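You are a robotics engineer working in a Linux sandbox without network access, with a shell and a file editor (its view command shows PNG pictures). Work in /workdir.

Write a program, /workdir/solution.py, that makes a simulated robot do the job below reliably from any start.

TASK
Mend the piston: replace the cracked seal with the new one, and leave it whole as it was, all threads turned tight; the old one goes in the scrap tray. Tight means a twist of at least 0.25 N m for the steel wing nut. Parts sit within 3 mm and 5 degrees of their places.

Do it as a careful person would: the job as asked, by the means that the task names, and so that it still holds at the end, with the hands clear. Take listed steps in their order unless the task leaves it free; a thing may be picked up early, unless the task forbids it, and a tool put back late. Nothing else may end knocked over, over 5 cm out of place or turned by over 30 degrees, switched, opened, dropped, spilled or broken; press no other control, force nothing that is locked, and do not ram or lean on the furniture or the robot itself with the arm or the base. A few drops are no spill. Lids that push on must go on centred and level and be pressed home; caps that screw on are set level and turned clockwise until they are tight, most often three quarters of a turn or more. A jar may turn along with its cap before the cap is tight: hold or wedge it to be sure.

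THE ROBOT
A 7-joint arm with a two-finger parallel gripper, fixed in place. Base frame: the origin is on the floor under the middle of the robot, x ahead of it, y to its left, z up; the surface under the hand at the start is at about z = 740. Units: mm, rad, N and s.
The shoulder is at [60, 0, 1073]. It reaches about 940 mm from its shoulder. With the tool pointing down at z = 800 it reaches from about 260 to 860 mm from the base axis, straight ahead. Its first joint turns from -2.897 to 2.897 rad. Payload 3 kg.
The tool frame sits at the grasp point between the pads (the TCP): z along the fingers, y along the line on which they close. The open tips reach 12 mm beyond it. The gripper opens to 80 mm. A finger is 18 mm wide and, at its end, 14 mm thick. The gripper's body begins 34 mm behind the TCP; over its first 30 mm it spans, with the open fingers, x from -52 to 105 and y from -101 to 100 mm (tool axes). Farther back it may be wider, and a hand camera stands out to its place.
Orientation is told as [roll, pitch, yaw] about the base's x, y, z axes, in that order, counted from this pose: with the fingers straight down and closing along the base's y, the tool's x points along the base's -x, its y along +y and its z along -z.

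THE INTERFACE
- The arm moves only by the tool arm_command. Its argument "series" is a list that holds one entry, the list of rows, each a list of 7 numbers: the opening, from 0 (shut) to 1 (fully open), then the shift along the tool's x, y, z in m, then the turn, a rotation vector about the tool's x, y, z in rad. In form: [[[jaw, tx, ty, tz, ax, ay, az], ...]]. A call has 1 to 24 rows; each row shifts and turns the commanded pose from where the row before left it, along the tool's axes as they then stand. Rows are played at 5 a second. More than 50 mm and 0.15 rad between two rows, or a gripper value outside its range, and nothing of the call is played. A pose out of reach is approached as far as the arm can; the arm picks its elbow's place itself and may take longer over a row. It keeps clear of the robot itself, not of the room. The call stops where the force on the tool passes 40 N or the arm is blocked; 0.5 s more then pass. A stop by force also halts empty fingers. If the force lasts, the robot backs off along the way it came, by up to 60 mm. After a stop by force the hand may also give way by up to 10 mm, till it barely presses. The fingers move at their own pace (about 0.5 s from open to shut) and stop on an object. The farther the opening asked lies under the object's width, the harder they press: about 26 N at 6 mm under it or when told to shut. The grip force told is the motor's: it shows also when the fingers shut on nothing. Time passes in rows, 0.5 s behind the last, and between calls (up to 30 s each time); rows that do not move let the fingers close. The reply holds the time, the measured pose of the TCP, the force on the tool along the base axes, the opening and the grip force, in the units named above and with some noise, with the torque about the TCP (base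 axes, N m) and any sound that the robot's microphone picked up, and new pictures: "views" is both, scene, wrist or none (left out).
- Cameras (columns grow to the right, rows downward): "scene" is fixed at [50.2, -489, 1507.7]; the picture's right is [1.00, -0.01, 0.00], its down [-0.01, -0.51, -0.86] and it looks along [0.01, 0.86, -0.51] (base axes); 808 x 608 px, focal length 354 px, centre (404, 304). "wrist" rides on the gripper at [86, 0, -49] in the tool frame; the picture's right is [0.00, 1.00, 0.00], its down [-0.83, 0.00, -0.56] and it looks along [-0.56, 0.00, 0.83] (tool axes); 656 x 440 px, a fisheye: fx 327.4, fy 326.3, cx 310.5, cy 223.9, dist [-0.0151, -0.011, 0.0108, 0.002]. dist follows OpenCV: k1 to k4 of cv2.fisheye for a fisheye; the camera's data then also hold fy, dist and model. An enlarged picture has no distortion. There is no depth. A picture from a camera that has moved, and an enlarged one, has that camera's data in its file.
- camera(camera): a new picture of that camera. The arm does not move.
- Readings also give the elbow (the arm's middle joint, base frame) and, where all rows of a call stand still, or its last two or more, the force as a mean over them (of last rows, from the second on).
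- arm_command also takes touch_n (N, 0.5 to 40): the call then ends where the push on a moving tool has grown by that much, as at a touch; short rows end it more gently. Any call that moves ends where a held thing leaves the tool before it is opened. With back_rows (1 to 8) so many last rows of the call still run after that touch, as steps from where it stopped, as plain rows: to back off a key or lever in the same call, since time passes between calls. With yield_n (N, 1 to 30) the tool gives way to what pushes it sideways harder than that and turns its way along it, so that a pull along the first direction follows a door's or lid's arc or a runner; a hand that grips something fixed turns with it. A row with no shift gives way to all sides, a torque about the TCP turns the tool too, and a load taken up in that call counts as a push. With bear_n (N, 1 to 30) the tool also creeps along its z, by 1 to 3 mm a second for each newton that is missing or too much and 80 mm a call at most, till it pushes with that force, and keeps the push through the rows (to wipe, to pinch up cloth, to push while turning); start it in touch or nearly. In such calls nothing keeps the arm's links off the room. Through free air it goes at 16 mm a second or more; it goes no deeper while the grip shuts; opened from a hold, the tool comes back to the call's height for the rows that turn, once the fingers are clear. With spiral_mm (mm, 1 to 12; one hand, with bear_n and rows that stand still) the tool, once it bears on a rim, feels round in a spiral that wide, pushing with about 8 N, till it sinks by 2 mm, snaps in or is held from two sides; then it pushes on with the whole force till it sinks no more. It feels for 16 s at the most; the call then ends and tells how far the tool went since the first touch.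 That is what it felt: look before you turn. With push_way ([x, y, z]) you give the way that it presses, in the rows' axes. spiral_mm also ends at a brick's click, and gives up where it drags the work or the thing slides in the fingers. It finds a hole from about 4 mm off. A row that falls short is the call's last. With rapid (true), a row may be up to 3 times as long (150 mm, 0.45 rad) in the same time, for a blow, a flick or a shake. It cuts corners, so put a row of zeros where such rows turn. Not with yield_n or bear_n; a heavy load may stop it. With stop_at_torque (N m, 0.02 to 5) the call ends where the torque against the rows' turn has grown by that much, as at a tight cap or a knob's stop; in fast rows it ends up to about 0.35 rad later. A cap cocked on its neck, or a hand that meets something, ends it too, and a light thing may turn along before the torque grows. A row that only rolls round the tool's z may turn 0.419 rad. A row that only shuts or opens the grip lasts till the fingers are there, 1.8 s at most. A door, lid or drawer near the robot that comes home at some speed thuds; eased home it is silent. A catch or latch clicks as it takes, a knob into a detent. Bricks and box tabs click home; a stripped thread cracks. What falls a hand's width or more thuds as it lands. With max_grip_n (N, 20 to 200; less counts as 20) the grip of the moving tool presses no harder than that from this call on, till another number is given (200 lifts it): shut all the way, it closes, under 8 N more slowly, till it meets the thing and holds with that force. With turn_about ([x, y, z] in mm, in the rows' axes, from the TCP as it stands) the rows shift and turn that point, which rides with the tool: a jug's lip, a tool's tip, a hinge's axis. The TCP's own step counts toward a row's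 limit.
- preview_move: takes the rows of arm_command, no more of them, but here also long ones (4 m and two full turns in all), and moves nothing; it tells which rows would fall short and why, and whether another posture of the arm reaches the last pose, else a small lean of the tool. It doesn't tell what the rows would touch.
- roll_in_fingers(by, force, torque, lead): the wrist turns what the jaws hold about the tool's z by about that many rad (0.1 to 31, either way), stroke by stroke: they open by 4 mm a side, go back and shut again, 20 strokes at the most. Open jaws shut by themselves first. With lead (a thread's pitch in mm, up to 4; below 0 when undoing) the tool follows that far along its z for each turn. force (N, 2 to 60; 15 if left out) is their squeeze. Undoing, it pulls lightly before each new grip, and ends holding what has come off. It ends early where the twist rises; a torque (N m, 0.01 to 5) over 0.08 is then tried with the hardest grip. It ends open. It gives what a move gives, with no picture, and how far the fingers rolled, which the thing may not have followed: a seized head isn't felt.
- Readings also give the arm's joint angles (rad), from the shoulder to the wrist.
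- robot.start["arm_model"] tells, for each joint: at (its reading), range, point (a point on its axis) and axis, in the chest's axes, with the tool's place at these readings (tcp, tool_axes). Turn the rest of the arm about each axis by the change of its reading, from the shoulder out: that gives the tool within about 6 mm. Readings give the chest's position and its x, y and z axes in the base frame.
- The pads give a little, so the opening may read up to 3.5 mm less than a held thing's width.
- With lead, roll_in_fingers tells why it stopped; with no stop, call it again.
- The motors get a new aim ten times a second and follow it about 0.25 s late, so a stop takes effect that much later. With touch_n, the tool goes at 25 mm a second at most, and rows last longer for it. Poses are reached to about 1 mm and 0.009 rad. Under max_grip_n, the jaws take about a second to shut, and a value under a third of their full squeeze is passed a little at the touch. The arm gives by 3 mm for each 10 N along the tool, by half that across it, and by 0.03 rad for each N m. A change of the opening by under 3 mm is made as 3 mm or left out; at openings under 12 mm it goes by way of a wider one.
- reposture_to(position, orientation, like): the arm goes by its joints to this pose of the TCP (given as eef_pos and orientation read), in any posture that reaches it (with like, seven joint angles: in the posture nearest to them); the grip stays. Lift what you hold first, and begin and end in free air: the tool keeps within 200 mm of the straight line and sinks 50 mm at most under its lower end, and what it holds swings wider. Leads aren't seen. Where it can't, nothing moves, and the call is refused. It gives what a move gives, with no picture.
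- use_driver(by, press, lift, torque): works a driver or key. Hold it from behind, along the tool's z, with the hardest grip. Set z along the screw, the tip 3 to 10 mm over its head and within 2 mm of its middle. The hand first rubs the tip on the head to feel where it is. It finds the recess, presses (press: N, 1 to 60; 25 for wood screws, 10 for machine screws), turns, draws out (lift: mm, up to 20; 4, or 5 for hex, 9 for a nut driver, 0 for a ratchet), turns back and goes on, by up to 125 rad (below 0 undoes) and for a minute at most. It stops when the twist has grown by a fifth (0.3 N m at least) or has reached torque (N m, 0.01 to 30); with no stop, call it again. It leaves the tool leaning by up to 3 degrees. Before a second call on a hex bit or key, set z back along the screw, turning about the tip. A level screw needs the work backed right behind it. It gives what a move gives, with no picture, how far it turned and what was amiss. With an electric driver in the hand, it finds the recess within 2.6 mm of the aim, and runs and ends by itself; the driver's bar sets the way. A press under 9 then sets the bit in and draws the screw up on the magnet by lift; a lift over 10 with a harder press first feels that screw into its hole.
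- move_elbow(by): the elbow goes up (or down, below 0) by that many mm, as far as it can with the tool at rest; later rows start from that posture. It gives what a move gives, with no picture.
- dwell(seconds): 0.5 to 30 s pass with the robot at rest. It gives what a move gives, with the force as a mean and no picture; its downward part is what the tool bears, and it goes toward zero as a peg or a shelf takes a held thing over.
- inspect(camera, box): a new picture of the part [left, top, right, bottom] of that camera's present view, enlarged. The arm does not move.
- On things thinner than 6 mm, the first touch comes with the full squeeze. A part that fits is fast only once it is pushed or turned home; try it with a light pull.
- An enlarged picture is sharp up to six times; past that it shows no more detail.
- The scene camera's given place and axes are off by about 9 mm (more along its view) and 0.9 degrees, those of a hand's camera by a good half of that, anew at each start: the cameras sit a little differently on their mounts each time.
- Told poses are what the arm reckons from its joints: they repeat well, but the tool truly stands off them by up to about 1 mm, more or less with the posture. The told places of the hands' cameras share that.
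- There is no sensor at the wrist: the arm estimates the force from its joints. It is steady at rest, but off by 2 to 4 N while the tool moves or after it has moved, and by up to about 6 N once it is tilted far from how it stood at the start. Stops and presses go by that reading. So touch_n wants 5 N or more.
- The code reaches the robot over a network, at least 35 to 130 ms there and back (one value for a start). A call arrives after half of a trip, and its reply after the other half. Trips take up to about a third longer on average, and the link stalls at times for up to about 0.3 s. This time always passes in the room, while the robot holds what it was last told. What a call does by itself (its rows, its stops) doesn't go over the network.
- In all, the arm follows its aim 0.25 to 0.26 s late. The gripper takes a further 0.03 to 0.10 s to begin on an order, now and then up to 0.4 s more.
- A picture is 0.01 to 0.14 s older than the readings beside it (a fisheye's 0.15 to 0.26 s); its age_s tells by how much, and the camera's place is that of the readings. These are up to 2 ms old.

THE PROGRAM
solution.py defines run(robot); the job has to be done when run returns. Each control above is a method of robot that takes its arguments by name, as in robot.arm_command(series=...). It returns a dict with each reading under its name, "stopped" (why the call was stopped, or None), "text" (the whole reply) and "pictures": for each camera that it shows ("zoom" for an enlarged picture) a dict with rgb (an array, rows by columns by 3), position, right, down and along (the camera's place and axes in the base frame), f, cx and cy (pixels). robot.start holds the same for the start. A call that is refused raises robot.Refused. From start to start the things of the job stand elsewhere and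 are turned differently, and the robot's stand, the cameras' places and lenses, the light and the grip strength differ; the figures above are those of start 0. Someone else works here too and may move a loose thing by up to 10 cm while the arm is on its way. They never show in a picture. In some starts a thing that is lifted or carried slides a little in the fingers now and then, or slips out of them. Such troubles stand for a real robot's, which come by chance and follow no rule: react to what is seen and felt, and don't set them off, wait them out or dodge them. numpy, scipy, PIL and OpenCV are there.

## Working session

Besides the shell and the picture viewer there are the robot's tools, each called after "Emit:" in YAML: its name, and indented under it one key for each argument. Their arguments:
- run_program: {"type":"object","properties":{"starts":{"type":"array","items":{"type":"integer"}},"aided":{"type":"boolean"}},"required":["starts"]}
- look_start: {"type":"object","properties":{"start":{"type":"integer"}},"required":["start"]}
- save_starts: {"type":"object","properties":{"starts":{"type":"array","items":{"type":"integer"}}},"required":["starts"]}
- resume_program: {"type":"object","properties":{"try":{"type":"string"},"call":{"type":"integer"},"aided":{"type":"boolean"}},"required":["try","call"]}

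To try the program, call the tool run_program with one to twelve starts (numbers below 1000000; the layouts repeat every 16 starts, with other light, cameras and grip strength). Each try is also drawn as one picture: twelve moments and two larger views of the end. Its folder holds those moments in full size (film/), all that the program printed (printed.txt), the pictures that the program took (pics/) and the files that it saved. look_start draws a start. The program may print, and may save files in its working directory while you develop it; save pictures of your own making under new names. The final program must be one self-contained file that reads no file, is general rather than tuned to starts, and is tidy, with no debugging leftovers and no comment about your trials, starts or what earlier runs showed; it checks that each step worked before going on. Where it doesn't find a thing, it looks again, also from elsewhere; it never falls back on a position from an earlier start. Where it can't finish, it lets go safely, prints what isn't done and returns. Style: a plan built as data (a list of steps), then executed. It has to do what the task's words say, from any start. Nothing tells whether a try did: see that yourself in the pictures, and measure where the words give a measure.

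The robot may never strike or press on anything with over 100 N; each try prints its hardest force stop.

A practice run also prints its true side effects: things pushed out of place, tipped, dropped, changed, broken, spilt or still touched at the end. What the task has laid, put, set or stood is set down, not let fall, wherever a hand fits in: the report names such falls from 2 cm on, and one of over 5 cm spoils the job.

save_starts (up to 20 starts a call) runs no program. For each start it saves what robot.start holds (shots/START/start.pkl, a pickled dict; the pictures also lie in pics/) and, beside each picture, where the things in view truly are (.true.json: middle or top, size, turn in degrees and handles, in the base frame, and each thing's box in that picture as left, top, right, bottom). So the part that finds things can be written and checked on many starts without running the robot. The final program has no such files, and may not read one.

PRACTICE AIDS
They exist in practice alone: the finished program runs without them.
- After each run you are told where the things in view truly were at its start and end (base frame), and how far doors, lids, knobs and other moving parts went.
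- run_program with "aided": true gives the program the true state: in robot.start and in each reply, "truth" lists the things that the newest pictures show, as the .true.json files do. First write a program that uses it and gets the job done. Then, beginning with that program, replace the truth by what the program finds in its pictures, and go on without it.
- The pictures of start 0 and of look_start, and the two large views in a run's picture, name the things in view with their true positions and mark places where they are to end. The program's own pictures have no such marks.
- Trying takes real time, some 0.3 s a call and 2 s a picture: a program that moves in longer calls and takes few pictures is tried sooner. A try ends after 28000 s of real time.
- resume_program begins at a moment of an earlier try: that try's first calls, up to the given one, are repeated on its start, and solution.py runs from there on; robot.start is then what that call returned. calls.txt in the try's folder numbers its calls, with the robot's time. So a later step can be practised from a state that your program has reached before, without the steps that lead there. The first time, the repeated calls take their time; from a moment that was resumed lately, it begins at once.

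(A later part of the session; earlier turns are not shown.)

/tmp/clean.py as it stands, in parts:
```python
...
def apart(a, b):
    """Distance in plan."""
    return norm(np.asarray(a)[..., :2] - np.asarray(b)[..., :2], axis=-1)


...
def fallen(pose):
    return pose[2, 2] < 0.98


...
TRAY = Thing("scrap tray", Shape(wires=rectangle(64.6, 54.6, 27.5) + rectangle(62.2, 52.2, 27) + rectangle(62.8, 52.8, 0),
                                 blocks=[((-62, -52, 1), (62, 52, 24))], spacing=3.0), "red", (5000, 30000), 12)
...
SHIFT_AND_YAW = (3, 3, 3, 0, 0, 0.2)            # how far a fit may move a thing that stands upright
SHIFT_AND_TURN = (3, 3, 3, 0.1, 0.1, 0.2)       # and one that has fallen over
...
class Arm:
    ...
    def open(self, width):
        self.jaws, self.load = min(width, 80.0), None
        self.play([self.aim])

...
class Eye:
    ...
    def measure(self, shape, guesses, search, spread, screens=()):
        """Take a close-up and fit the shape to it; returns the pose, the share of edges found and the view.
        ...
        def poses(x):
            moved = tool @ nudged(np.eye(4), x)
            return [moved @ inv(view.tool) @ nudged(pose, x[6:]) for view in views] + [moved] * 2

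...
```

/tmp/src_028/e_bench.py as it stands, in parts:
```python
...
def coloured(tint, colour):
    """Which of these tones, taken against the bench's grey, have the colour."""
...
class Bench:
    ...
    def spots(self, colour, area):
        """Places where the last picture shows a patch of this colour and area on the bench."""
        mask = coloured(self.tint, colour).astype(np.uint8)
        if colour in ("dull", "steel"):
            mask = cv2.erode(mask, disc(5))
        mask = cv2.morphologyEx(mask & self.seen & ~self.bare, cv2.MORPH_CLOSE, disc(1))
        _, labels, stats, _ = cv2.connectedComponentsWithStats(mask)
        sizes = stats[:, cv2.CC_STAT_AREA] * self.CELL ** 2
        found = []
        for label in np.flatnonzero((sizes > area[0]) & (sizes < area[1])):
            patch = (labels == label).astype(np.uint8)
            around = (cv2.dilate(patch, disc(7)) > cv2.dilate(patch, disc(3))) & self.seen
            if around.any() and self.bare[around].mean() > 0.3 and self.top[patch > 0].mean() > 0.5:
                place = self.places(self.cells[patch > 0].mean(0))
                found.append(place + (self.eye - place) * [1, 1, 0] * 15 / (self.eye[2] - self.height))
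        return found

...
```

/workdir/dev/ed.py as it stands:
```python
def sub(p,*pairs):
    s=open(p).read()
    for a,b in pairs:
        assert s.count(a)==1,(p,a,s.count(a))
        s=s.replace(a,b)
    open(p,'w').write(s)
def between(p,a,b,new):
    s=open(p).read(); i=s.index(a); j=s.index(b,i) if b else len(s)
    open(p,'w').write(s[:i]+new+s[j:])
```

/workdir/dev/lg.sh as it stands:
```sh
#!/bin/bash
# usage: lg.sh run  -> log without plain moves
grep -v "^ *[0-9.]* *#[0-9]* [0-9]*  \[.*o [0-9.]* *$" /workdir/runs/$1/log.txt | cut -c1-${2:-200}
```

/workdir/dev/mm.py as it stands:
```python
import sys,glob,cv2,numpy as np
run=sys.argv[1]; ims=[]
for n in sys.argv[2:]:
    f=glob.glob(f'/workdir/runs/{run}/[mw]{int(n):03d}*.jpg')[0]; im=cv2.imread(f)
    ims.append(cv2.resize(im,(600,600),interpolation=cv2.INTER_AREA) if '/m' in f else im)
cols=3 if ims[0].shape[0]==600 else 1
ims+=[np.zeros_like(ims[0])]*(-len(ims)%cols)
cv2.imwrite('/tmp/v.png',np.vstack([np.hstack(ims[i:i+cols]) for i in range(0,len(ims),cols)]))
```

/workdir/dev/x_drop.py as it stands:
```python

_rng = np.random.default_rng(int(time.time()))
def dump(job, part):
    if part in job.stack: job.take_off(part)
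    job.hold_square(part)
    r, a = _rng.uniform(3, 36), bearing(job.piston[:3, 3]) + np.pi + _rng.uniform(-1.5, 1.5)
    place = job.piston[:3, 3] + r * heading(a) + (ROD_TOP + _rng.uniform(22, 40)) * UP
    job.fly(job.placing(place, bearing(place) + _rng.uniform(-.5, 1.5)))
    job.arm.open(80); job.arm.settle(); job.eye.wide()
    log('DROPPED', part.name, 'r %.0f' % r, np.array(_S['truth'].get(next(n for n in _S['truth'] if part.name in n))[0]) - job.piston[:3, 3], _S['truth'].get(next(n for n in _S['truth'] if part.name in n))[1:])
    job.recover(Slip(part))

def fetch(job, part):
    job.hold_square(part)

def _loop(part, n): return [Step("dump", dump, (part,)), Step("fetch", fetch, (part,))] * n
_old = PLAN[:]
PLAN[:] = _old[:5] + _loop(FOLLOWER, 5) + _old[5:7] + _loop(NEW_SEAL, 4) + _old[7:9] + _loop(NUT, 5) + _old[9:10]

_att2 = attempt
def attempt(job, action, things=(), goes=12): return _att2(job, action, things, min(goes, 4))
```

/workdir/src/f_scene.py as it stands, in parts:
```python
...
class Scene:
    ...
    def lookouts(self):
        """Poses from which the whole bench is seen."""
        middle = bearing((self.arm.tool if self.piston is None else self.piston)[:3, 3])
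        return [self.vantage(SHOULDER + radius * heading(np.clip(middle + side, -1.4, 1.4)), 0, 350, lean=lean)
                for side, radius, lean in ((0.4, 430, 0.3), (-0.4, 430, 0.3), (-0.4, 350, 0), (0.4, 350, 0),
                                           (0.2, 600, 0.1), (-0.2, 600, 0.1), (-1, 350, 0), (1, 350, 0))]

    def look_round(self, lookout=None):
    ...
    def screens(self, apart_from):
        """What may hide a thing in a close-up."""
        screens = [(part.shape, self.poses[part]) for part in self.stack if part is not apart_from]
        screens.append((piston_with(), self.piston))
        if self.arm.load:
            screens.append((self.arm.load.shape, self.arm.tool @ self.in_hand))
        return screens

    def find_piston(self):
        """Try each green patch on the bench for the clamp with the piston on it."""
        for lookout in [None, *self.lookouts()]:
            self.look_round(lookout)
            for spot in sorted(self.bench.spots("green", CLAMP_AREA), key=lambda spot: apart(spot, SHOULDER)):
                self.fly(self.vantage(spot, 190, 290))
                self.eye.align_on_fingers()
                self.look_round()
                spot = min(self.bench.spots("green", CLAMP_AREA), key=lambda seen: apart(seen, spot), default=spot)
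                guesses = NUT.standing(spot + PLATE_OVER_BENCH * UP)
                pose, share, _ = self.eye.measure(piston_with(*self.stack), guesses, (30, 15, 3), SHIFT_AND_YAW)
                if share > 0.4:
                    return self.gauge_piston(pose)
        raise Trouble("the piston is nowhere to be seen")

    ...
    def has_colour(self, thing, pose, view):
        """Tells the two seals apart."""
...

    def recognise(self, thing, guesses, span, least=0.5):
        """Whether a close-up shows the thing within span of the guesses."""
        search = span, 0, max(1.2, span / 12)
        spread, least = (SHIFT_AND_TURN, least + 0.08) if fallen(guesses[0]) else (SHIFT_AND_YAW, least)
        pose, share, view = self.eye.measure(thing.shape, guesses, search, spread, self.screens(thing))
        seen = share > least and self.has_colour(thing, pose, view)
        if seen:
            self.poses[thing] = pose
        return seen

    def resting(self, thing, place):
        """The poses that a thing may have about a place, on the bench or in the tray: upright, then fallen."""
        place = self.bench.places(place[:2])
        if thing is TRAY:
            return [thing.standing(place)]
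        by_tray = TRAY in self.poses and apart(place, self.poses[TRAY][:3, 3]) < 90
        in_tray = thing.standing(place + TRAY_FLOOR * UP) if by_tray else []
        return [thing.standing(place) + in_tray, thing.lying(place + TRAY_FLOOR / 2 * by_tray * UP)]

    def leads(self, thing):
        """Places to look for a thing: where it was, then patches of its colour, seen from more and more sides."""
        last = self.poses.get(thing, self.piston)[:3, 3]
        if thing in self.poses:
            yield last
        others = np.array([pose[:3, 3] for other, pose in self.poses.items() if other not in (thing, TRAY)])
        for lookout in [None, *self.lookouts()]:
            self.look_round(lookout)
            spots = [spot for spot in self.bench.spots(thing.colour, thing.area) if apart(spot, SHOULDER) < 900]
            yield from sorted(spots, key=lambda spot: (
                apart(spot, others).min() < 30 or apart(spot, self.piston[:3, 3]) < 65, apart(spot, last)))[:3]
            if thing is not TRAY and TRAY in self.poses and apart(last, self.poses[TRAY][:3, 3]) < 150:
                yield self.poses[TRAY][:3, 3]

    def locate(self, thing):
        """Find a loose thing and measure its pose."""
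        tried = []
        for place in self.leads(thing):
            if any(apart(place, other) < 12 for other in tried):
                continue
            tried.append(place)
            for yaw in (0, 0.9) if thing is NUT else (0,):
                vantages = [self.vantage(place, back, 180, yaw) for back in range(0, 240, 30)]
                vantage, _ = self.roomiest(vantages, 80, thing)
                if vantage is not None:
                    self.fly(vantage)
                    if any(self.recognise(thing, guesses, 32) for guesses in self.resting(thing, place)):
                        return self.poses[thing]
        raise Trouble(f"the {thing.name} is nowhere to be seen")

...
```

```bash
cd /workdir; for r in runs/030_*; do echo == $r; grep "DROPPED\|PRINT Tr\|lift_out\|lay_down\|slipped" $r/log.txt | cut -c1-130; done; dev/lg.sh 030_start201 170 | awk '$1>380' | grep -v "check_grip\|wide\|roomiest" | head -40;  dev/lg.sh 030_start200 170 | grep -B14 -A22 "has turned in" | grep -v "wide"
```

```text
== runs/030_start200
 210.5 DROPPED follower r 7 [ -80.32 -144.08  -59.48] (-34.0, 115)
 321.2 DROPPED follower r 8 [ -21.32 -124.08  -61.48] (0.0, 0)
 357.4 DROPPED follower r 16 [ -54.32 -159.08  -61.48] (-112.0, 180)
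 410.5 PRINT Trouble: the follower has turned in the fingers.
 435.9 PRINT Trouble: the follower does not stand where it was put.
 505.6 DROPPED follower r 4 [  21.68 -111.08  -60.48] (-22.0, 113)
 589.4 DROPPED follower r 9 [-50.32 -35.08 -61.48] (106.0, 0)
 600.7 lift_out follower 
 612.9 lay_down
 724.0 DROPPED new seal r 30 [-147.32  144.92  -43.48] (-135.0, 90)
 786.1 PRINT Trouble: the new seal is nowhere to be seen.
 867.6 PRINT Trouble: the new seal is nowhere to be seen.
 946.8 PRINT Trouble: the new seal is nowhere to be seen.
1022.5 PRINT Trouble: the new seal is nowhere to be seen.
== runs/030_start201
 222.7 DROPPED follower r 26 [-139.83 -271.05  -60.13] (-127.0, 113)
 327.4 DROPPED follower r 29 [-110.83 -148.05  -61.13] (-19.0, 0)
 377.9 DROPPED follower r 22 [-154.83   36.95  -61.13] (-32.0, 0)
 412.7 DROPPED follower r 28 [-49.83 -61.05 -59.13] (-44.0, 112)
 435.2 PRINT Trouble: the follower is no longer where it was.
 450.0 PRINT Trouble: the follower is no longer where it was.
 465.4 PRINT Trouble: the follower is no longer where it was.
 480.5 PRINT Trouble: the follower is no longer where it was.
== runs/030_start205
 218.1 DROPPED follower r 26 [-140.15  -19.54  -60.43] (39.0, 113)
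 231.8 lift_out follower 
 245.7 lay_down
 332.9 DROPPED follower r 29 [-88.15  15.46 -59.43] (157.0, 112)
 347.2 lift_out follower 
 362.3 lay_down
 450.6 DROPPED follower r 22 [-449.15  188.46 -606.43] (-80.0, 145)
 507.2 PRINT Trouble: the follower is nowhere to be seen.
 577.9 PRINT Trouble: the follower is nowhere to be seen.
 648.6 PRINT Trouble: the follower is nowhere to be seen.
 720.6 PRINT Trouble: the follower is nowhere to be seen.
== runs/030_start209
 221.2 DROPPED follower r 23 [-210.14  -71.15  -61.4 ] (-2.0, 0)
 260.1 DROPPED follower r 16 [-169.14 -116.15  -61.4 ] (-76.0, 0)
 300.2 DROPPED follower r 35 [-144.14   50.85  -61.4 ] (-107.0, 0)
 336.8 DROPPED follower r 35 [-51.14 -53.15 -59.4 ] (62.0, 112)
 349.9 lift_out follower 
 365.6 lay_down
 378.1 PRINT Trouble: the follower slipped out of the fingers.
 452.6 DROPPED follower r 9 [-243.14    6.85  -61.4 ] (-41.0, 0)
 580.2 DROPPED new seal r 12 [ 570.86 -214.15  -47.4 ] (-139.0, 90)
 631.6 PRINT Trouble: the new seal is nowhere to be seen.
 683.1 PRINT Trouble: the new seal is nowhere to be seen.
 735.6 PRINT Trouble: the new seal is nowhere to be seen.
 789.6 PRINT Trouble: the new seal is nowhere to be seen.
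 382.1   match 064_follower [691.45 411.24 825.07] yaw 0.0 tilt 0.8 share 0.32 moved [ -1.38   1.19 -15.07] cpu 0.4
 382.1 === STEP fetch follower
 382.1 pick_up follower
 384.7   match 065_follower [695.66 432.23 738.85] yaw -0.1 tilt 0.0 share 0.23 moved [26.06 15.33 -1.28] cpu 0.6
 384.7   match 066_follower [688.93 441.05 763.54] yaw 41.9 tilt 90.6 share 0.32 moved [19.33 19.71 16.66] cpu 4.2
 384.7   spots orange [[541.0, 443.0], [763.0, 202.0]]
 392.4   match 068_follower [538.81 447.37 738.94] yaw 0.5 tilt 0.0 share 0.88 moved [-1.86  4.38 -1.19] cpu 0.6
 397.6   match 069_follower [538.47 447.45 739.92] yaw 3.1 tilt 0.0 share 0.93 moved [-0.35  0.08  0.99] cpu 0.4
 397.6 grasp follower  
 400.0       #284 12 {'touch_n': 8} [537.9, 447.9, 767.4] [-0.002, 0.002, 0.754] F [-0.9, 1.4, 2.9] Tz 0.31 o 45.6 
 403.0       TRUE brass follower [538.0, 448.0, 755.0] -24.0 0
 404.2       TRUE brass follower [537.0, 447.0, 907.0] -24.0 0
 406.3       TRUE brass follower [538.0, 448.0, 907.0] -24.0 0
 407.4   match 070_follower [-0.07  0.15 27.52] yaw -139.8 tilt 179.5 share 0.94 moved [15.58  0.15  4.82] cpu 0.5
 407.4 === STEP dump follower
 407.4   match 071_follower [-0.07  0.15 27.51] yaw -139.5 tilt 179.5 share 0.92 moved [15.53  0.    4.84] cpu 0.4
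 407.4       TRUE brass follower [674.0, 389.0, 916.0] -31.0 1
 410.4       TRUE brass follower [643.0, 349.0, 757.0] -44.0 112
 410.4       TRUE cracked seal [692.0, 410.0, 825.0] -53.0 0
 412.7 DROPPED follower r 28 [-49.83 -61.05 -59.13] (-44.0, 112)
 412.7 recover 
 415.4   match 072_follower [689.18 411.67 827.18] yaw -0.0 tilt 0.4 share 0.23 moved [ -3.65   1.62 -12.95] cpu 0.4
 415.4 === STEP fetch follower
 415.4 pick_up follower
 417.7   match 073_follower [678.9  414.96 739.66] yaw 0.0 tilt 0.0 share 0.18 moved [ 5.1  25.46 -0.47] cpu 0.6
 417.7   match 074_follower [663.47 428.3  764.22] yaw 45.0 tilt 93.4 share 0.49 moved [-10.33  34.37  17.34] cpu 4.0
 417.7   spots orange [[650.0, 344.0], [763.0, 202.0]]
 425.0   match 076_follower [651.32 354.56 740.35] yaw 0.2 tilt 0.0 share 0.16 moved [ 0.89 10.4   0.22] cpu 0.6
 425.0   match 077_follower [651.74 358.75 766.31] yaw -41.3 tilt 114.2 share 0.74 moved [ 1.31 10.16 19.42] cpu 4.0
 435.2   match 078_follower [651.46 358.23 763.65] yaw -43.8 tilt 112.9 share 0.49 moved [-0.29 -0.52 -2.66] cpu 0.3
 435.2 PRINT Trouble: the follower is no longer where it was.
 435.2 recover 
 437.2 pick_up follower
 439.9   match 079_follower [700.2  392.77 740.4 ] yaw 0.0 tilt 0.0 share 0.14 moved [48.45 34.02  0.27] cpu 0.6
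 439.9   match 080_follower [651.72 358.81 765.82] yaw -45.7 tilt 113.9 share 0.79 moved [-0.02 -4.38 18.94] cpu 4.4
 450.0   match 081_follower [652.3  359.13 762.86] yaw -45.6 tilt 112.4 share 0.57 moved [ 0.57  0.32 -2.96] cpu 0.4
 450.0 PRINT Trouble: the follower is no longer where it was.
 450.0 recover 
 452.3 pick_up follower
 454.9   match 082_follower [652.64 339.53 739.71] yaw 1.0 tilt 0.0 share 0.16 moved [  0.91 -19.27  -0.42] cpu 0.6
 404.4 bring_over 
 404.4   roomiest none
 404.4   roomiest none
 404.4   roomiest none
 404.4   roomiest none
 404.4   roomiest none
 404.4   roomiest [382.57 438.97 780.38] [ 1.2  -1.12  0.39  0.  ] room 22.0
 404.4       TRUE brass follower [384.0, 440.0, 922.0] 159.0 91
 407.9       TRUE brass follower [384.0, 440.0, 821.0] 158.0 91
 409.5       TRUE brass follower [385.0, 440.0, 821.0] 158.0 91
 410.5   match 073_follower [ -4.82  -0.57 -17.74] yaw 164.7 tilt 19.8 share 0.87 moved [-9.39  0.24 -1.9 ] cpu 0.7
 410.5   check_grip [ -4.82  -0.57 -17.74] axis [337.58  20.47 941.08]
 410.5 set_down   
 410.5 PRINT Trouble: the follower has turned in the fingers.
 410.5 recover 
 410.5       TRUE brass follower [384.0, 440.0, 922.0] 158.0 91
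 412.9       TRUE brass follower [361.0, 404.0, 944.0] 50.0 159
 418.1   match 074_follower [ -4.86  -0.52 -17.8 ] yaw 164.6 tilt 19.7 share 0.83 moved [-10.9    0.05  -0.44] cpu 0.8
 418.1   check_grip [ -4.86  -0.52 -17.8 ] axis [336.86  20.07 941.34]
 418.1   match 075_follower [ -4.9   -0.48 -17.77] yaw 164.5 tilt 19.7 share 0.83 moved [-10.94   0.04  -0.34] cpu 0.6
 418.1   check_grip [ -4.9   -0.48 -17.77] axis [337.14  19.68 941.25]
 418.1   free_spot [384.   440.   740.48]
 418.1       TRUE brass follower [385.0, 439.0, 943.0] 103.0 159
 421.6       TRUE brass follower [385.0, 439.0, 944.0] 103.0 159
 422.7 bring_over 
 422.7   roomiest none
 422.7   roomiest none
 422.7   roomiest none
 422.7   roomiest none
 422.7   roomiest none
 422.7   roomiest none
 422.7   roomiest none
 422.7   roomiest none
 422.7   roomiest [381.78 437.63 778.66] [ 0.94 -0.87  0.72  0.  ] room 22.0
 422.7       TRUE brass follower [385.0, 439.0, 922.0] 137.0 94
```

```bash
cd /workdir; dev/lg.sh 030_start200 170 | awk '$1>722 && $1<790' | grep -v "roomiest" | head -40; python3 dev/mm.py 030_start201 77 78 81; cp /tmp/v.png /tmp/v2.png
```

```text
 723.0       TRUE new seal [581.0, 520.0, 773.0] -135.0 90
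 724.0 DROPPED new seal r 30 [-147.32  144.92  -43.48] (-135.0, 90)
 724.0 recover 
 727.6   match 129_cup [727.93 377.45 815.59] yaw -0.0 tilt 0.8 share 0.24 moved [ -0.39   2.37 -24.89] cpu 0.4
 727.6 === STEP fetch new seal
 727.6 pick_up new seal
 729.9   match 130_cup [726.37 369.43 739.02] yaw 3.5 tilt 0.0 share 0.18 moved [ 20.87 -26.27  -1.46] cpu 0.6
 729.9   match 131_cup [709.72 396.91 773.69] yaw -42.9 tilt 110.2 share 0.38 moved [ 4.22 -1.6  26.33] cpu 4.4
 729.9   wide 132 [704.6 395.3 920.6]
 729.9   spots orange []
 739.3   wide 133 [ 322.3  340.3 1089.1]
 739.3   spots orange [[381.0, 434.0]]
 742.3   match 134_cup [383.83 440.19 740.79] yaw -0.5 tilt 0.0 share 0.25 moved [2.94 6.07 0.31] cpu 0.7
 742.3   match 135_cup [408.01 402.01 765.94] yaw 134.8 tilt 64.7 share 0.20 moved [ 27.12 -34.91  18.58] cpu 5.3
 752.4   wide 136 [ 485.1   48.3 1089.9]
 752.4   spots orange []
 754.8   wide 137 [ 405.6   39.6 1090.3]
 754.8   spots orange [[382.0, 431.0]]
 758.2   wide 138 [ 272.9  276.9 1089.4]
 758.2   spots orange [[379.0, 432.0]]
 762.2   wide 139 [ 512.6  392.2 1090.5]
 762.2   spots orange [[387.0, 437.0]]
 765.2   wide 140 [ 628.6  183.3 1090.5]
 765.2   spots orange []
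 769.8   wide 141 [ 365.2 -163.3 1090.3]
 769.8   spots orange []
 774.8   wide 142 [ 117.1  347.1 1089.5]
 774.8   spots orange [[-82.0, 560.0], [80.0, 435.0]]
 777.6   match 143_cup [ 58.04 441.93 740.44] yaw 0.6 tilt 0.0 share 0.09 moved [-22.32   6.88  -0.04] cpu 0.7
 777.6   match 144_cup [115.81 407.21 777.47] yaw -43.1 tilt 111.6 share 0.44 moved [ 35.45 -30.65  30.11] cpu 5.0
 786.1   match 145_cup [-55.92 543.25 739.28] yaw -1.4 tilt 0.0 share 0.12 moved [ 26.42 -16.96  -1.2 ] cpu 0.7
 786.1   match 146_cup [-92.03 601.59 778.49] yaw -44.4 tilt 101.4 share 0.60 moved [-9.69 38.57 31.13] cpu 5.2
 786.1 PRINT Trouble: the new seal is nowhere to be seen.
 786.1 recover 
 786.1 pick_up new seal
```

View /tmp/v2.png

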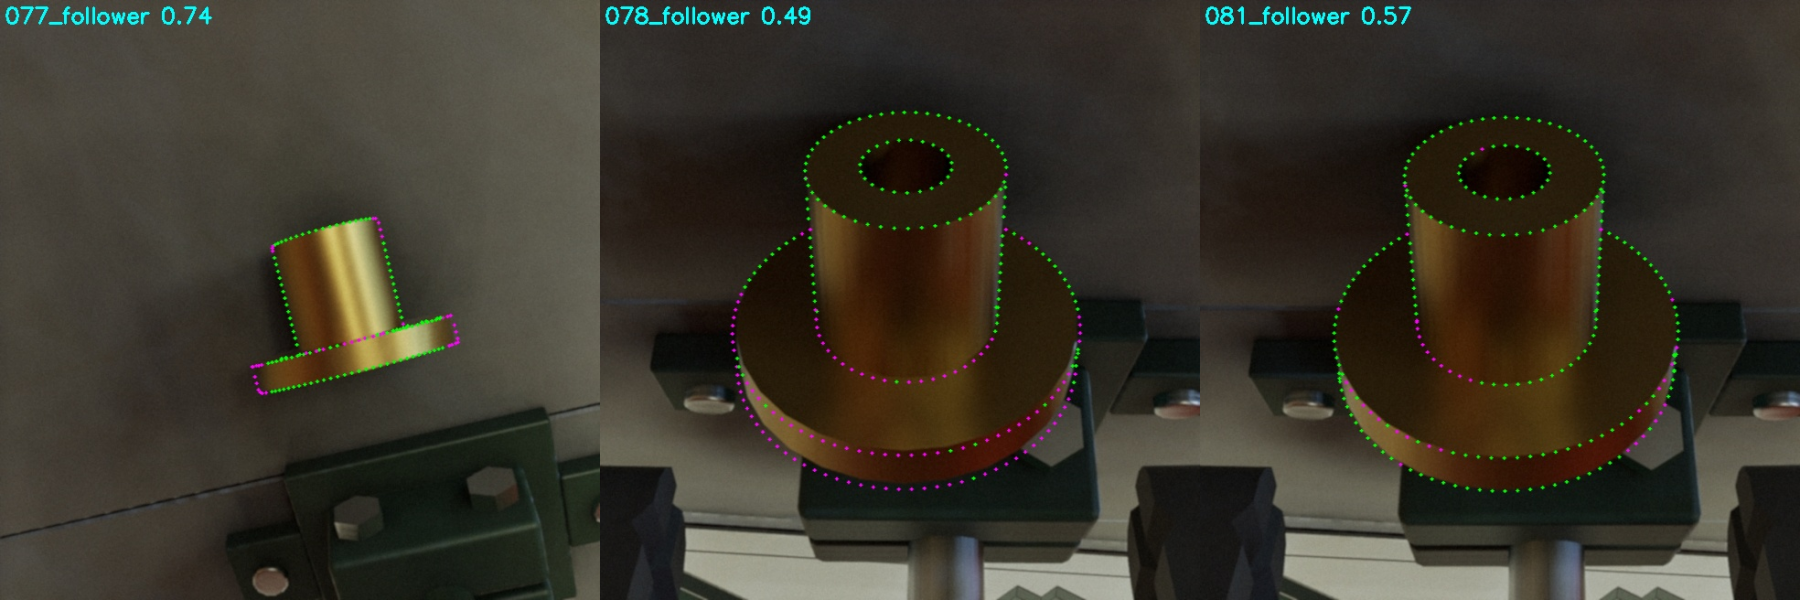

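```bash
cd /workdir; python3 dev/mm.py 030_start200 132 133 139
```

```text
(no output)
```

View /tmp/v.png

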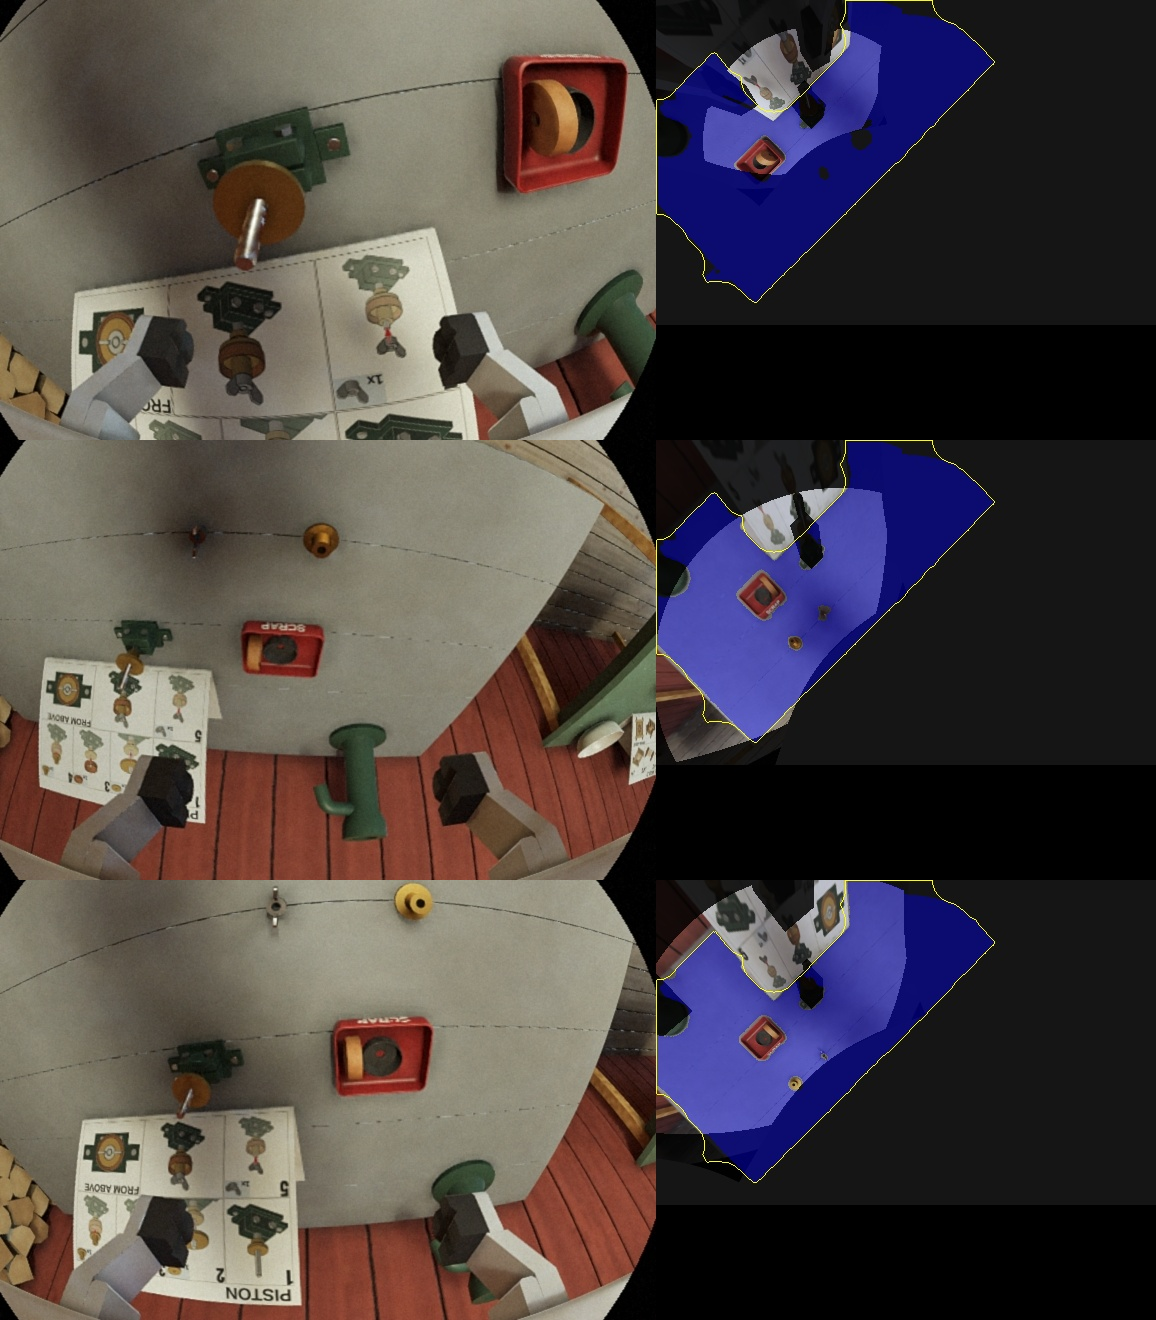

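```bash
cd /workdir; python3 - <<'EOF'
exec(open('dev/ed.py').read())
sub('src/e_bench.py',
('''        """Places where the last picture shows a patch of this colour and area on the bench."""
''','''        """Places where the last picture shows a patch of this colour and area on the bench or in the tray."""
        ground = self.bare | (colour == "orange") & coloured(self.tint, "red")
'''),
('self.bare[around].mean() > 0.3','ground[around].mean() > 0.3'))
between('src/f_scene.py','    def recognise(','    def resting(',
'''    def recognise(self, thing, guesses, span, least=0.5):
        """Whether a close-up shows the thing within span of the guesses."""
        lying = fallen(guesses[0])
        search = span, 5 if lying and len(guesses) == 1 else 0, max(1.2, span / 12)
        spread = SHIFT_AND_TURN if lying else SHIFT_AND_YAW
        pose, share, view = self.eye.measure(thing.shape, guesses, search, spread, self.screens(thing))
        seen = share > least and self.has_colour(thing, pose, view)
        if seen:
            self.poses[thing] = pose
        return seen

''')
sub('src/f_scene.py',
('''                    if any(self.recognise(thing, guesses, 32) for guesses in self.resting(thing, place)):
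''','''                    if any(self.recognise(thing, guesses, 32, least)
                           for guesses, least in zip(self.resting(thing, place), (0.5, 0.58))):
'''),
('''        for lookout in [None, *self.lookouts()]:
            self.look_round(lookout)
            spots = [''','''        for looks, lookout in enumerate([None, *self.lookouts()]):
            self.look_round(lookout)
            spots = ['''),
('''TRAY in self.poses and apart(last, self.poses[TRAY][:3, 3]) < 150:''','''TRAY in self.poses and (looks > 3 or apart(last, self.poses[TRAY][:3, 3]) < 150):'''))
EOF
sed -i 's/^PLAN\[:\] = .*/PLAN[:] = _old[:5] + _loop(NUT, 9) + _old[9:10]/' dev/x_drop.py; dev/build.sh dev/x_drop.py
```

```text
1464 /tmp/clean.py
```

Emit:
run_program:
  starts: [200,201,205,209]
  aided: true

```text
start 200: the program ran to its end; ended at 581 s after 388 calls; force stops 0; side effects: none; picture: runs/031_start200/film.png
truly, at the start (base frame, mm): backing plate middle [728.0, 375.0, 813.0], turned -45.0 degrees; new seal middle [635.0, 181.0, 749.0], turned 139.0 degrees; brass follower middle [728.0, 375.0, 835.0], turned -45.0 degrees; steel wing nut middle [728.0, 375.0, 864.0], turned -45.0 degrees; cracked seal middle [728.0, 375.0, 825.0], turned -45.0 degrees; scrap tray top [559.0, 559.0, 744.0], turned -45.0 degrees
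truly, at the end (base frame, mm): backing plate middle [728.0, 375.0, 813.0], turned -45.0 degrees; new seal middle [635.0, 181.0, 749.0], turned 139.0 degrees; brass follower middle [728.0, 375.0, 835.0], turned -45.0 degrees; steel wing nut middle [499.0, 348.0, 749.0], turned 155.0 degrees; cracked seal middle [728.0, 375.0, 825.0], turned -45.0 degrees; scrap tray top [559.0, 559.0, 744.0], turned -45.0 degrees; scrap tray middle [559.0, 559.0, 754.0], turned -45.0 degrees
Trouble: the wing nut does not stand where it was put.
Trouble: the wing nut does not stand where it was put.
Trouble: the wing nut does not stand where it was put.
Trouble: the wing nut does not stand where it was put.
Not done: fetch; dump; fetch; dump; fetch; dump; fetch; dump; fetch; dump; fetch; dump; fetch; dump; fetch; put the wing nut back.

start 201: the program ran to its end; ended at 865 s after 578 calls; force stops 0; side effects: none; picture: runs/031_start201/film.png
truly, at the start (base frame, mm): backing plate middle [693.0, 410.0, 813.0], turned -45.0 degrees; new seal middle [765.0, 202.0, 749.0], turned -17.0 degrees; brass follower middle [693.0, 410.0, 835.0], turned -45.0 degrees; steel wing nut middle [693.0, 410.0, 864.0], turned -45.0 degrees; cracked seal middle [693.0, 410.0, 825.0], turned -45.0 degrees; scrap tray top [523.0, 594.0, 744.0], turned -45.0 degrees; scrap tray middle [523.0, 594.0, 754.0], turned -45.0 degrees
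truly, at the end (base frame, mm): backing plate middle [693.0, 410.0, 813.0], turned -45.0 degrees; new seal middle [765.0, 202.0, 749.0], turned -17.0 degrees; brass follower middle [693.0, 410.0, 835.0], turned -45.0 degrees; steel wing nut middle [594.0, 209.0, 749.0], turned 137.0 degrees; cracked seal middle [693.0, 410.0, 825.0], turned -45.0 degrees; scrap tray top [523.0, 594.0, 744.0], turned -45.0 degrees; scrap tray middle [523.0, 594.0, 754.0], turned -45.0 degrees
Trouble: the wing nut is no longer where it was.
Trouble: the wing nut does not stand where it was put.
Trouble: the wing nut does not stand where it was put.
Trouble: the wing nut does not stand where it was put.
Trouble: the arm fell short of its aim (out of reach).
Not done: fetch; dump; fetch; dump; fetch; dump; fetch; put the wing nut back.

start 205: the program ran to its end; ended at 414 s after 272 calls; force stops 0; side effects: none; picture: runs/031_start205/film.png
truly, at the start (base frame, mm): backing plate middle [780.0, -200.0, 813.0], turned -90.0 degrees; new seal middle [849.0, -250.0, 749.0], turned -27.0 degrees; brass follower middle [780.0, -200.0, 835.0], turned -90.0 degrees; steel wing nut middle [780.0, -200.0, 864.0], turned -90.0 degrees; cracked seal middle [780.0, -200.0, 825.0], turned -90.0 degrees; scrap tray top [790.0, 50.0, 744.0], turned -90.0 degrees
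truly, at the end (base frame, mm): backing plate middle [780.0, -200.0, 813.0], turned -90.0 degrees; new seal middle [849.0, -250.0, 749.0], turned -27.0 degrees; brass follower middle [780.0, -200.0, 835.0], turned -90.0 degrees; steel wing nut middle [752.0, -242.0, 751.0], turned -53.0 degrees; cracked seal middle [780.0, -200.0, 825.0], turned -90.0 degrees; scrap tray top [790.0, 50.0, 744.0], turned -90.0 degrees; scrap tray middle [790.0, 50.0, 754.0], turned -90.0 degrees; leaflet middle [1121.0, -146.0, 873.0], turned -85.0 degrees
Trouble: the hand does not fit in at the wing nut.
Trouble: the hand does not fit in at the wing nut.
Trouble: the hand does not fit in at the wing nut.
Trouble: the hand does not fit in at the wing nut.
Not done: fetch; dump; fetch; dump; fetch; dump; fetch; dump; fetch; dump; fetch; dump; fetch; dump; fetch; put the wing nut back.

start 209: the program ran to its end; ended at 941 s after 591 calls; force stops 3, the hardest at 40 N; side effects: none; picture: runs/031_start209/film.png
truly, at the start (base frame, mm): backing plate middle [622.0, 410.0, 813.0], turned -45.0 degrees; new seal middle [522.0, 312.0, 749.0], turned -25.0 degrees; brass follower middle [622.0, 410.0, 835.0], turned -45.0 degrees; steel wing nut middle [622.0, 410.0, 864.0], turned -45.0 degrees; cracked seal middle [622.0, 410.0, 825.0], turned -45.0 degrees; scrap tray top [452.0, 594.0, 744.0], turned -45.0 degrees; scrap tray middle [452.0, 594.0, 754.0], turned -45.0 degrees
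truly, at the end (base frame, mm): backing plate middle [622.0, 410.0, 813.0], turned -45.0 degrees; new seal middle [514.0, 302.0, 749.0], turned -14.0 degrees; brass follower middle [622.0, 410.0, 835.0], turned -45.0 degrees; steel wing nut middle [558.0, 420.0, 749.0], turned 31.0 degrees; cracked seal middle [622.0, 410.0, 825.0], turned -45.0 degrees; scrap tray top [452.0, 594.0, 744.0], turned -45.0 degrees; scrap tray middle [452.0, 594.0, 754.0], turned -45.0 degrees; leaflet middle [782.0, 661.0, 873.0], turned -45.0 degrees
Trouble: the wing nut slipped out of the fingers.
Trouble: the wing nut does not stand where it was put.
Trouble: the wing nut slipped out of the fingers.
Trouble: the arm fell short of its aim (stopped in row 1: the force on the tool passed its limit at 40 N (the readings are from after the stop); the commanded pose is now the measured one).
Trouble: the arm fell short of its aim (stopped in row 1: the force on the tool passed its limit at 40 N (the readings are from after the stop); the commanded pose is now the measured one).
Trouble: the arm fell short of its aim (stopped in row 1: the force on the tool passed its limit at 40 N (the readings are from after the stop); the commanded pose is now the measured one).
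Not done: fetch; dump; fetch; dump; fetch; put the wing nut back.
```

```bash
cd /workdir; for r in runs/031_*; do echo == $r; grep "DROPPED\|PRINT Tr\|lift_out\|lay_down\|level_w" $r/log.txt | cut -c1-110; done; dev/lg.sh 031_start200 170 | awk '/DROPPED/{n++} n>=2' | grep -v "wide\|roomiest none" | awk '!/TRUE/ || / 7[0-9][0-9]\.0\]/' | head -90
```

```text
== runs/031_start200
 215.0 DROPPED wing nut r 21 [-242.21    7.87  -66.59] (87.0, 90)
 309.4 DROPPED wing nut r 31 [  73.79 -111.13  -66.59] (112.0, 90)
 329.7 lift_out wing nut 
 344.0 lay_down
 360.6 level_wings 
 419.8 PRINT Trouble: the wing nut does not stand where it was put.
 425.3 level_wings 
 483.1 PRINT Trouble: the wing nut does not stand where it was put.
 530.4 PRINT Trouble: the wing nut does not stand where it was put.
 578.9 PRINT Trouble: the wing nut does not stand where it was put.
== runs/031_start201
 221.8 PRINT Trouble: the wing nut is no longer where it was.
 262.1 DROPPED wing nut r 20 [-190.86  -97.98  -62.15] (-136.0, 0)
 309.3 DROPPED wing nut r 10 [  67.14 -120.98  -62.15] (-62.0, 0)
 356.6 DROPPED wing nut r 9 [ -89.86 -210.98  -66.15] (78.0, 90)
 396.7 level_wings 
 496.8 DROPPED wing nut r 21 [-113.86  -72.98  -67.15] (-86.0, 122)
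 591.5 DROPPED wing nut r 27 [-14.86 -92.98 -66.15] (113.0, 90)
 611.6 lift_out wing nut 
 625.7 lay_down
 665.5 DROPPED wing nut r 18 [  64.14 -113.98  -66.15] (71.0, 90)
 686.2 level_wings 
 744.0 PRINT Trouble: the wing nut does not stand where it was put.
 749.4 level_wings 
 807.6 PRINT Trouble: the wing nut does not stand where it was put.
 854.1 PRINT Trouble: the wing nut does not stand where it was put.
 865.0 PRINT Trouble: the arm fell short of its aim (out of reach).
== runs/031_start205
 218.8 DROPPED wing nut r 4 [-49.28 -42.52 -66.45] (-83.0, 90)
 237.3 lift_out wing nut 
 252.0 lay_down
 267.1 level_wings 
 367.7 DROPPED wing nut r 13 [-28.28 -41.52 -65.45] (-53.0, 90)
 374.6 lift_out wing nut 
 374.6 PRINT Trouble: the hand does not fit in at the wing nut.
 391.4 lift_out wing nut 
 391.4 PRINT Trouble: the hand does not fit in at the wing nut.
 402.4 lift_out wing nut 
 402.4 PRINT Trouble: the hand does not fit in at the wing nut.
 412.4 lift_out wing nut 
 412.4 PRINT Trouble: the hand does not fit in at the wing nut.
== runs/031_start209
 241.6 DROPPED wing nut r 8 [-56.3  -37.24 -66.35] (-66.0, 90)
 276.6 lift_out wing nut 
 290.7 lay_down
 302.2 PRINT Trouble: the wing nut slipped out of the fingers.
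 334.1 DROPPED wing nut r 17 [-89.3  109.76 -62.35] (180.0, 0)
 387.4 DROPPED wing nut r 31 [-133.3    17.76  -66.35] (-165.0, 90)
 410.3 level_wings 
 474.1 PRINT Trouble: the wing nut does not stand where it was put.
 563.0 DROPPED wing nut r 3 [  -8.3  -150.24  -66.35] (-112.0, 90)
 614.6 level_wings 
 712.5 DROPPED wing nut r 22 [-77.3  -67.24 -62.35] (-149.0, 0)
 775.8 DROPPED wing nut r 31 [-38.3  -59.24 -62.35] (87.0, 0)
 789.4 lift_out wing nut 
 802.4 lay_down
 843.0 DROPPED wing nut r 18 [-41.3  -36.24 -67.35] (62.0, 122)
 850.4 lift_out wing nut 
 872.7 lay_down
 874.7 PRINT Trouble: the wing nut slipped out of the fingers.
 877.8 lift_out wing nut 
 893.8 PRINT Trouble: the arm fell short of its aim (stopped in row 1: the force on the tool passed its limit 
 899.4 lift_out wing nut 
 915.7 PRINT Trouble: the arm fell short of its aim (stopped in row 1: the force on the tool passed its limit 
 922.0 lift_out wing nut 
 937.7 PRINT Trouble: the arm fell short of its aim (stopped in row 1: the force on the tool passed its limit 
 309.4 DROPPED wing nut r 31 [  73.79 -111.13  -66.59] (112.0, 90)
 309.4 recover 
 313.2   match 051_nut [728.2  375.13 836.26] yaw 156.8 tilt 0.0 share 0.33 moved [-0.01 -0.   -4.33] cpu 0.7
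 313.2 === STEP fetch wing nut
 313.2 pick_up wing nut
 313.2   roomiest [737.8  346.2  920.59] [ 0.47  0.   -0.    0.  ] room 22.0
 316.0   match 052_nut [755.54 370.98 740.73] yaw 3.3 tilt 0.0 share 0.14 moved [17.74 24.78  0.14] cpu 0.7
 316.0   match 053_nut [726.35 342.55 753.74] yaw -176.6 tilt 84.1 share 0.32 moved [-11.45 -17.63   2.18] cpu 2.6
 316.0   roomiest [737.8  346.2  920.59] [ 1.37  0.   -0.    0.  ] room 22.0
 322.5   match 054_nut [751.39 380.   739.06] yaw 79.9 tilt 0.0 share 0.26 moved [13.59 33.8  -1.53] cpu 1.0
 322.5   match 055_nut [752.62 349.5  752.24] yaw -139.5 tilt 83.9 share 0.38 moved [ 14.82 -10.68   0.68] cpu 2.6
 322.5   spots steel [[765.0, 340.0], [803.0, 266.0]]
 322.5   roomiest [775.14 256.3  920.59] [ 0.34  0.   -0.    0.  ] room 22.0
 329.7   match 057_nut [795.59 261.46 739.54] yaw 140.2 tilt 0.0 share 0.17 moved [-7.79 -4.96 -1.05] cpu 1.0
 329.7   match 058_nut [788.51 258.73 750.68] yaw 111.8 tilt 89.6 share 0.70 moved [-14.87 -21.67  -0.88] cpu 2.8
 329.7 lift_out wing nut 
 329.7   roomiest [801.47 263.95 753.57] [-0.18 -0.02 -0.12  0.  ] room 20.5
 337.9       #240 19 {'touch_n': 8} [802.9, 265.8, 753.7] [0.0, -0.12, -0.177] F [0.0, 0.8, 1.3] Tz -0.17 o 61.0 
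 342.3       TRUE steel wing nut [803.0, 262.0, 752.0] 119.0 96
 344.0 lay_down
 345.9   free_spot [492.   332.   740.59]
 349.9   roomiest [492.   332.   753.09] [ 0.66  0.   -0.    0.  ] room 22.0
 351.9       TRUE steel wing nut [496.0, 329.0, 752.0] 169.0 102
 351.9       #247 19 {'touch_n': 6.0} [493.0, 332.1, 753.6] [0.002, -0.004, 0.662] F [0.7, 0.1, 1.3] Tz 0.11 o 40.7 ['stopped in row 19: the force on the tool changed by 
 356.6       TRUE steel wing nut [495.0, 327.0, 750.0] 165.0 90
 359.5   roomiest [492.   332.   920.59] [ 0.66  0.   -0.    0.  ] room 22.0
 360.6   match 060_nut [492.88 324.47 739.18] yaw 142.9 tilt 0.0 share 0.18 moved [ 0.88 -7.53 -1.41] cpu 1.0
 360.6   match 061_nut [491.2  313.47 750.45] yaw 165.0 tilt 89.9 share 0.76 moved [ -0.8  -32.51  -1.11] cpu 2.9
 360.6 level_wings 
 360.6   roomiest [499.19 343.42 753.09] [ 1.31  0.   -0.    0.  ] room 22.0
 369.6       TRUE steel wing nut [496.0, 330.0, 749.0] 166.0 121
 369.6       #256 11 {'touch_n': 8} [500.8, 343.9, 760.7] [-0.002, -0.002, 1.319] F [-0.4, 1.3, 6.1] Tz 0.16 o 29.8 
 372.3       TRUE steel wing nut [496.0, 330.0, 749.0] 166.0 122
 374.3   roomiest [491.2  313.47 920.59] [ 0.63  0.   -0.    0.  ] room 22.0
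 377.1   match 062_nut [493.19 318.73 741.07] yaw 129.7 tilt 0.0 share 0.20 moved [1.99 5.27 0.48] cpu 1.1
 377.1   match 063_nut [493.45 318.41 755.76] yaw 165.9 tilt 121.8 share 0.79 moved [ 2.25 -9.04  4.2 ] cpu 2.7
 377.1   roomiest [497.07 333.27 755.09] [ 1.33 -0.49  0.12  0.  ] room 22.0
 387.0   match 064_nut [493.19 318.33 756.74] yaw 166.2 tilt 122.1 share 0.81 moved [-0.26 -0.08  0.98] cpu 0.5
 387.0 grasp wing nut  
 389.5       #269 12 {'touch_n': 8} [497.1, 332.9, 755.4] [-0.002, 0.499, 1.335] F [0.1, 2.0, 2.0] Tz -0.07 o 73.6 
 392.5       TRUE steel wing nut [496.0, 329.0, 749.0] 166.0 121
 396.7   match 065_nut [13.9   0.2   5.94] yaw 90.8 tilt 87.3 share 0.82 moved [ 5.86  0.2  -6.86] cpu 2.6
 396.7   check_grip [13.9   0.2   5.94] axis [-998.79  -13.45   47.26]
 396.7   match 066_nut [13.79  0.21  6.01] yaw 90.8 tilt 87.3 share 0.80 moved [ 5.67  0.01 -6.74] cpu 2.6
 396.7   check_grip [13.79  0.21  6.01] axis [-998.78  -14.3    47.33]
 396.7   free_spot [492.   332.   740.59]
 405.5 bring_over 
 405.5   roomiest [490.49 328.46 780.66] [ 1.18  0.54 -0.23  0.  ] room 22.0
 410.4   match 068_nut [13.81  0.21  5.96] yaw 90.5 tilt 87.3 share 0.80 moved [ 5.83  0.   -6.78] cpu 2.3
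 410.4   check_grip [13.81  0.21  5.96] axis [-998.87   -8.57   46.76]
 410.4 set_down   
 410.4       TRUE steel wing nut [492.0, 332.0, 771.0] 157.0 59
 410.4       #282 15 {'touch_n': 6.0} [490.7, 328.4, 777.1] [-0.005, -0.592, 1.18] F [1.0, 0.2, 0.7] Tz 0.39 o 49.0 
 416.4       TRUE steel wing nut [501.0, 342.0, 750.0] 157.0 90
 419.8   match 069_nut [501.02 339.09 738.95] yaw 89.6 tilt 0.0 share 0.22 moved [ 9.02  7.09 -1.64] cpu 0.8
 419.8 PRINT Trouble: the wing nut does not stand where it was put.
 419.8 recover 
 422.0 pick_up wing nut
 422.0   roomiest [492.   332.   920.59] [ 0.66  0.   -0.    0.  ] room 22.0
 425.3   match 070_nut [493.5  336.58 742.19] yaw 111.4 tilt 0.0 share 0.24 moved [1.5  4.58 1.6 ] cpu 1.1
 425.3   match 071_nut [495.66 329.06 750.89] yaw 157.4 tilt 90.3 share 0.66 moved [  3.66 -16.92  -0.68] cpu 2.8
 425.3   roomiest [502.55 345.69 755.09] [ 1.18 -0.46  0.19  0.  ] room 22.0
 425.3 level_wings 
 425.3   roomiest [507.53 357.7  753.09] [ 1.18  0.   -0.    0.  ] room 22.0
 433.5       TRUE steel wing nut [502.0, 344.0, 749.0] 155.0 121
 433.5       #295 11 {'touch_n': 8} [507.9, 357.8, 760.5] [0.005, 0.0, 1.178] F [1.1, 1.1, 4.5] Tz -0.2 o 30.0 
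 436.2       TRUE steel wing nut [502.0, 344.0, 749.0] 155.0 122
 438.2   roomiest [495.66 329.06 920.59] [ 0.65  0.   -0.    0.  ] room 22.0
 440.6   match 072_nut [497.57 333.71 740.04] yaw 114.6 tilt 0.0 share 0.23 moved [ 1.91  4.65 -0.55] cpu 1.0
 440.6   match 073_nut [496.95 333.65 756.38] yaw 155.2 tilt 122.0 share 0.81 moved [ 1.29 -9.38  4.82] cpu 2.9
 440.6   roomiest [503.28 347.54 755.09] [ 1.14 -0.45  0.21  0.  ] room 22.0
 450.7   match 074_nut [496.6  333.33 756.74] yaw 155.3 tilt 122.1 share 0.82 moved [-0.35 -0.32  0.36] cpu 0.4
 450.7 grasp wing nut  
 453.1       #308 12 {'touch_n': 8} [503.1, 346.6, 755.4] [-0.002, 0.499, 1.145] F [0.3, 0.6, 1.5] Tz -0.17 o 73.6 
 456.1       TRUE steel wing nut [502.0, 344.0, 749.0] 155.0 121
 460.4   match 075_nut [13.58  0.17  5.8 ] yaw 90.6 tilt 87.2 share 0.82 moved [ 5.54  0.17 -6.78] cpu 2.3
 460.4   check_grip [13.58  0.17  5.8 ] axis [-998.77  -11.17   48.35]
 460.4   match 076_nut [13.26  0.14  6.  ] yaw 90.5 tilt 87.3 share 0.81 moved [ 5.33 -0.03 -6.46] cpu 2.5
 460.4   check_grip [13.26  0.14  6.  ] axis [-998.85   -8.2    47.2 ]
 460.4   free_spot [492.   332.   740.59]
 468.7 bring_over 
 468.7   roomiest [490.36 328.05 780.35] [ 1.18  0.54 -0.23  0.  ] room 22.0
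 473.8   match 078_nut [13.48  0.2   5.87] yaw 90.4 tilt 87.3 share 0.81 moved [ 5.92  0.06 -6.57] cpu 2.4
 473.8   check_grip [13.48  0.2   5.87] axis [-998.89   -6.37   46.62]
 473.8 set_down   
 473.8       TRUE steel wing nut [492.0, 330.0, 771.0] 157.0 59
 473.8       #321 15 {'touch_n': 6.0} [490.2, 327.3, 776.7] [-0.005, -0.592, 1.18] F [0.3, -0.6, 0.6] Tz 0.16 o 49.0 
 479.9       TRUE steel wing nut [498.0, 346.0, 749.0] 156.0 122
 483.1   match 079_nut [510.81 326.05 740.36] yaw 151.7 tilt 0.0 share 0.24 moved [18.81 -5.95 -0.22] cpu 0.8
 483.1 PRINT Trouble: the wing nut does not stand where it was put.
```

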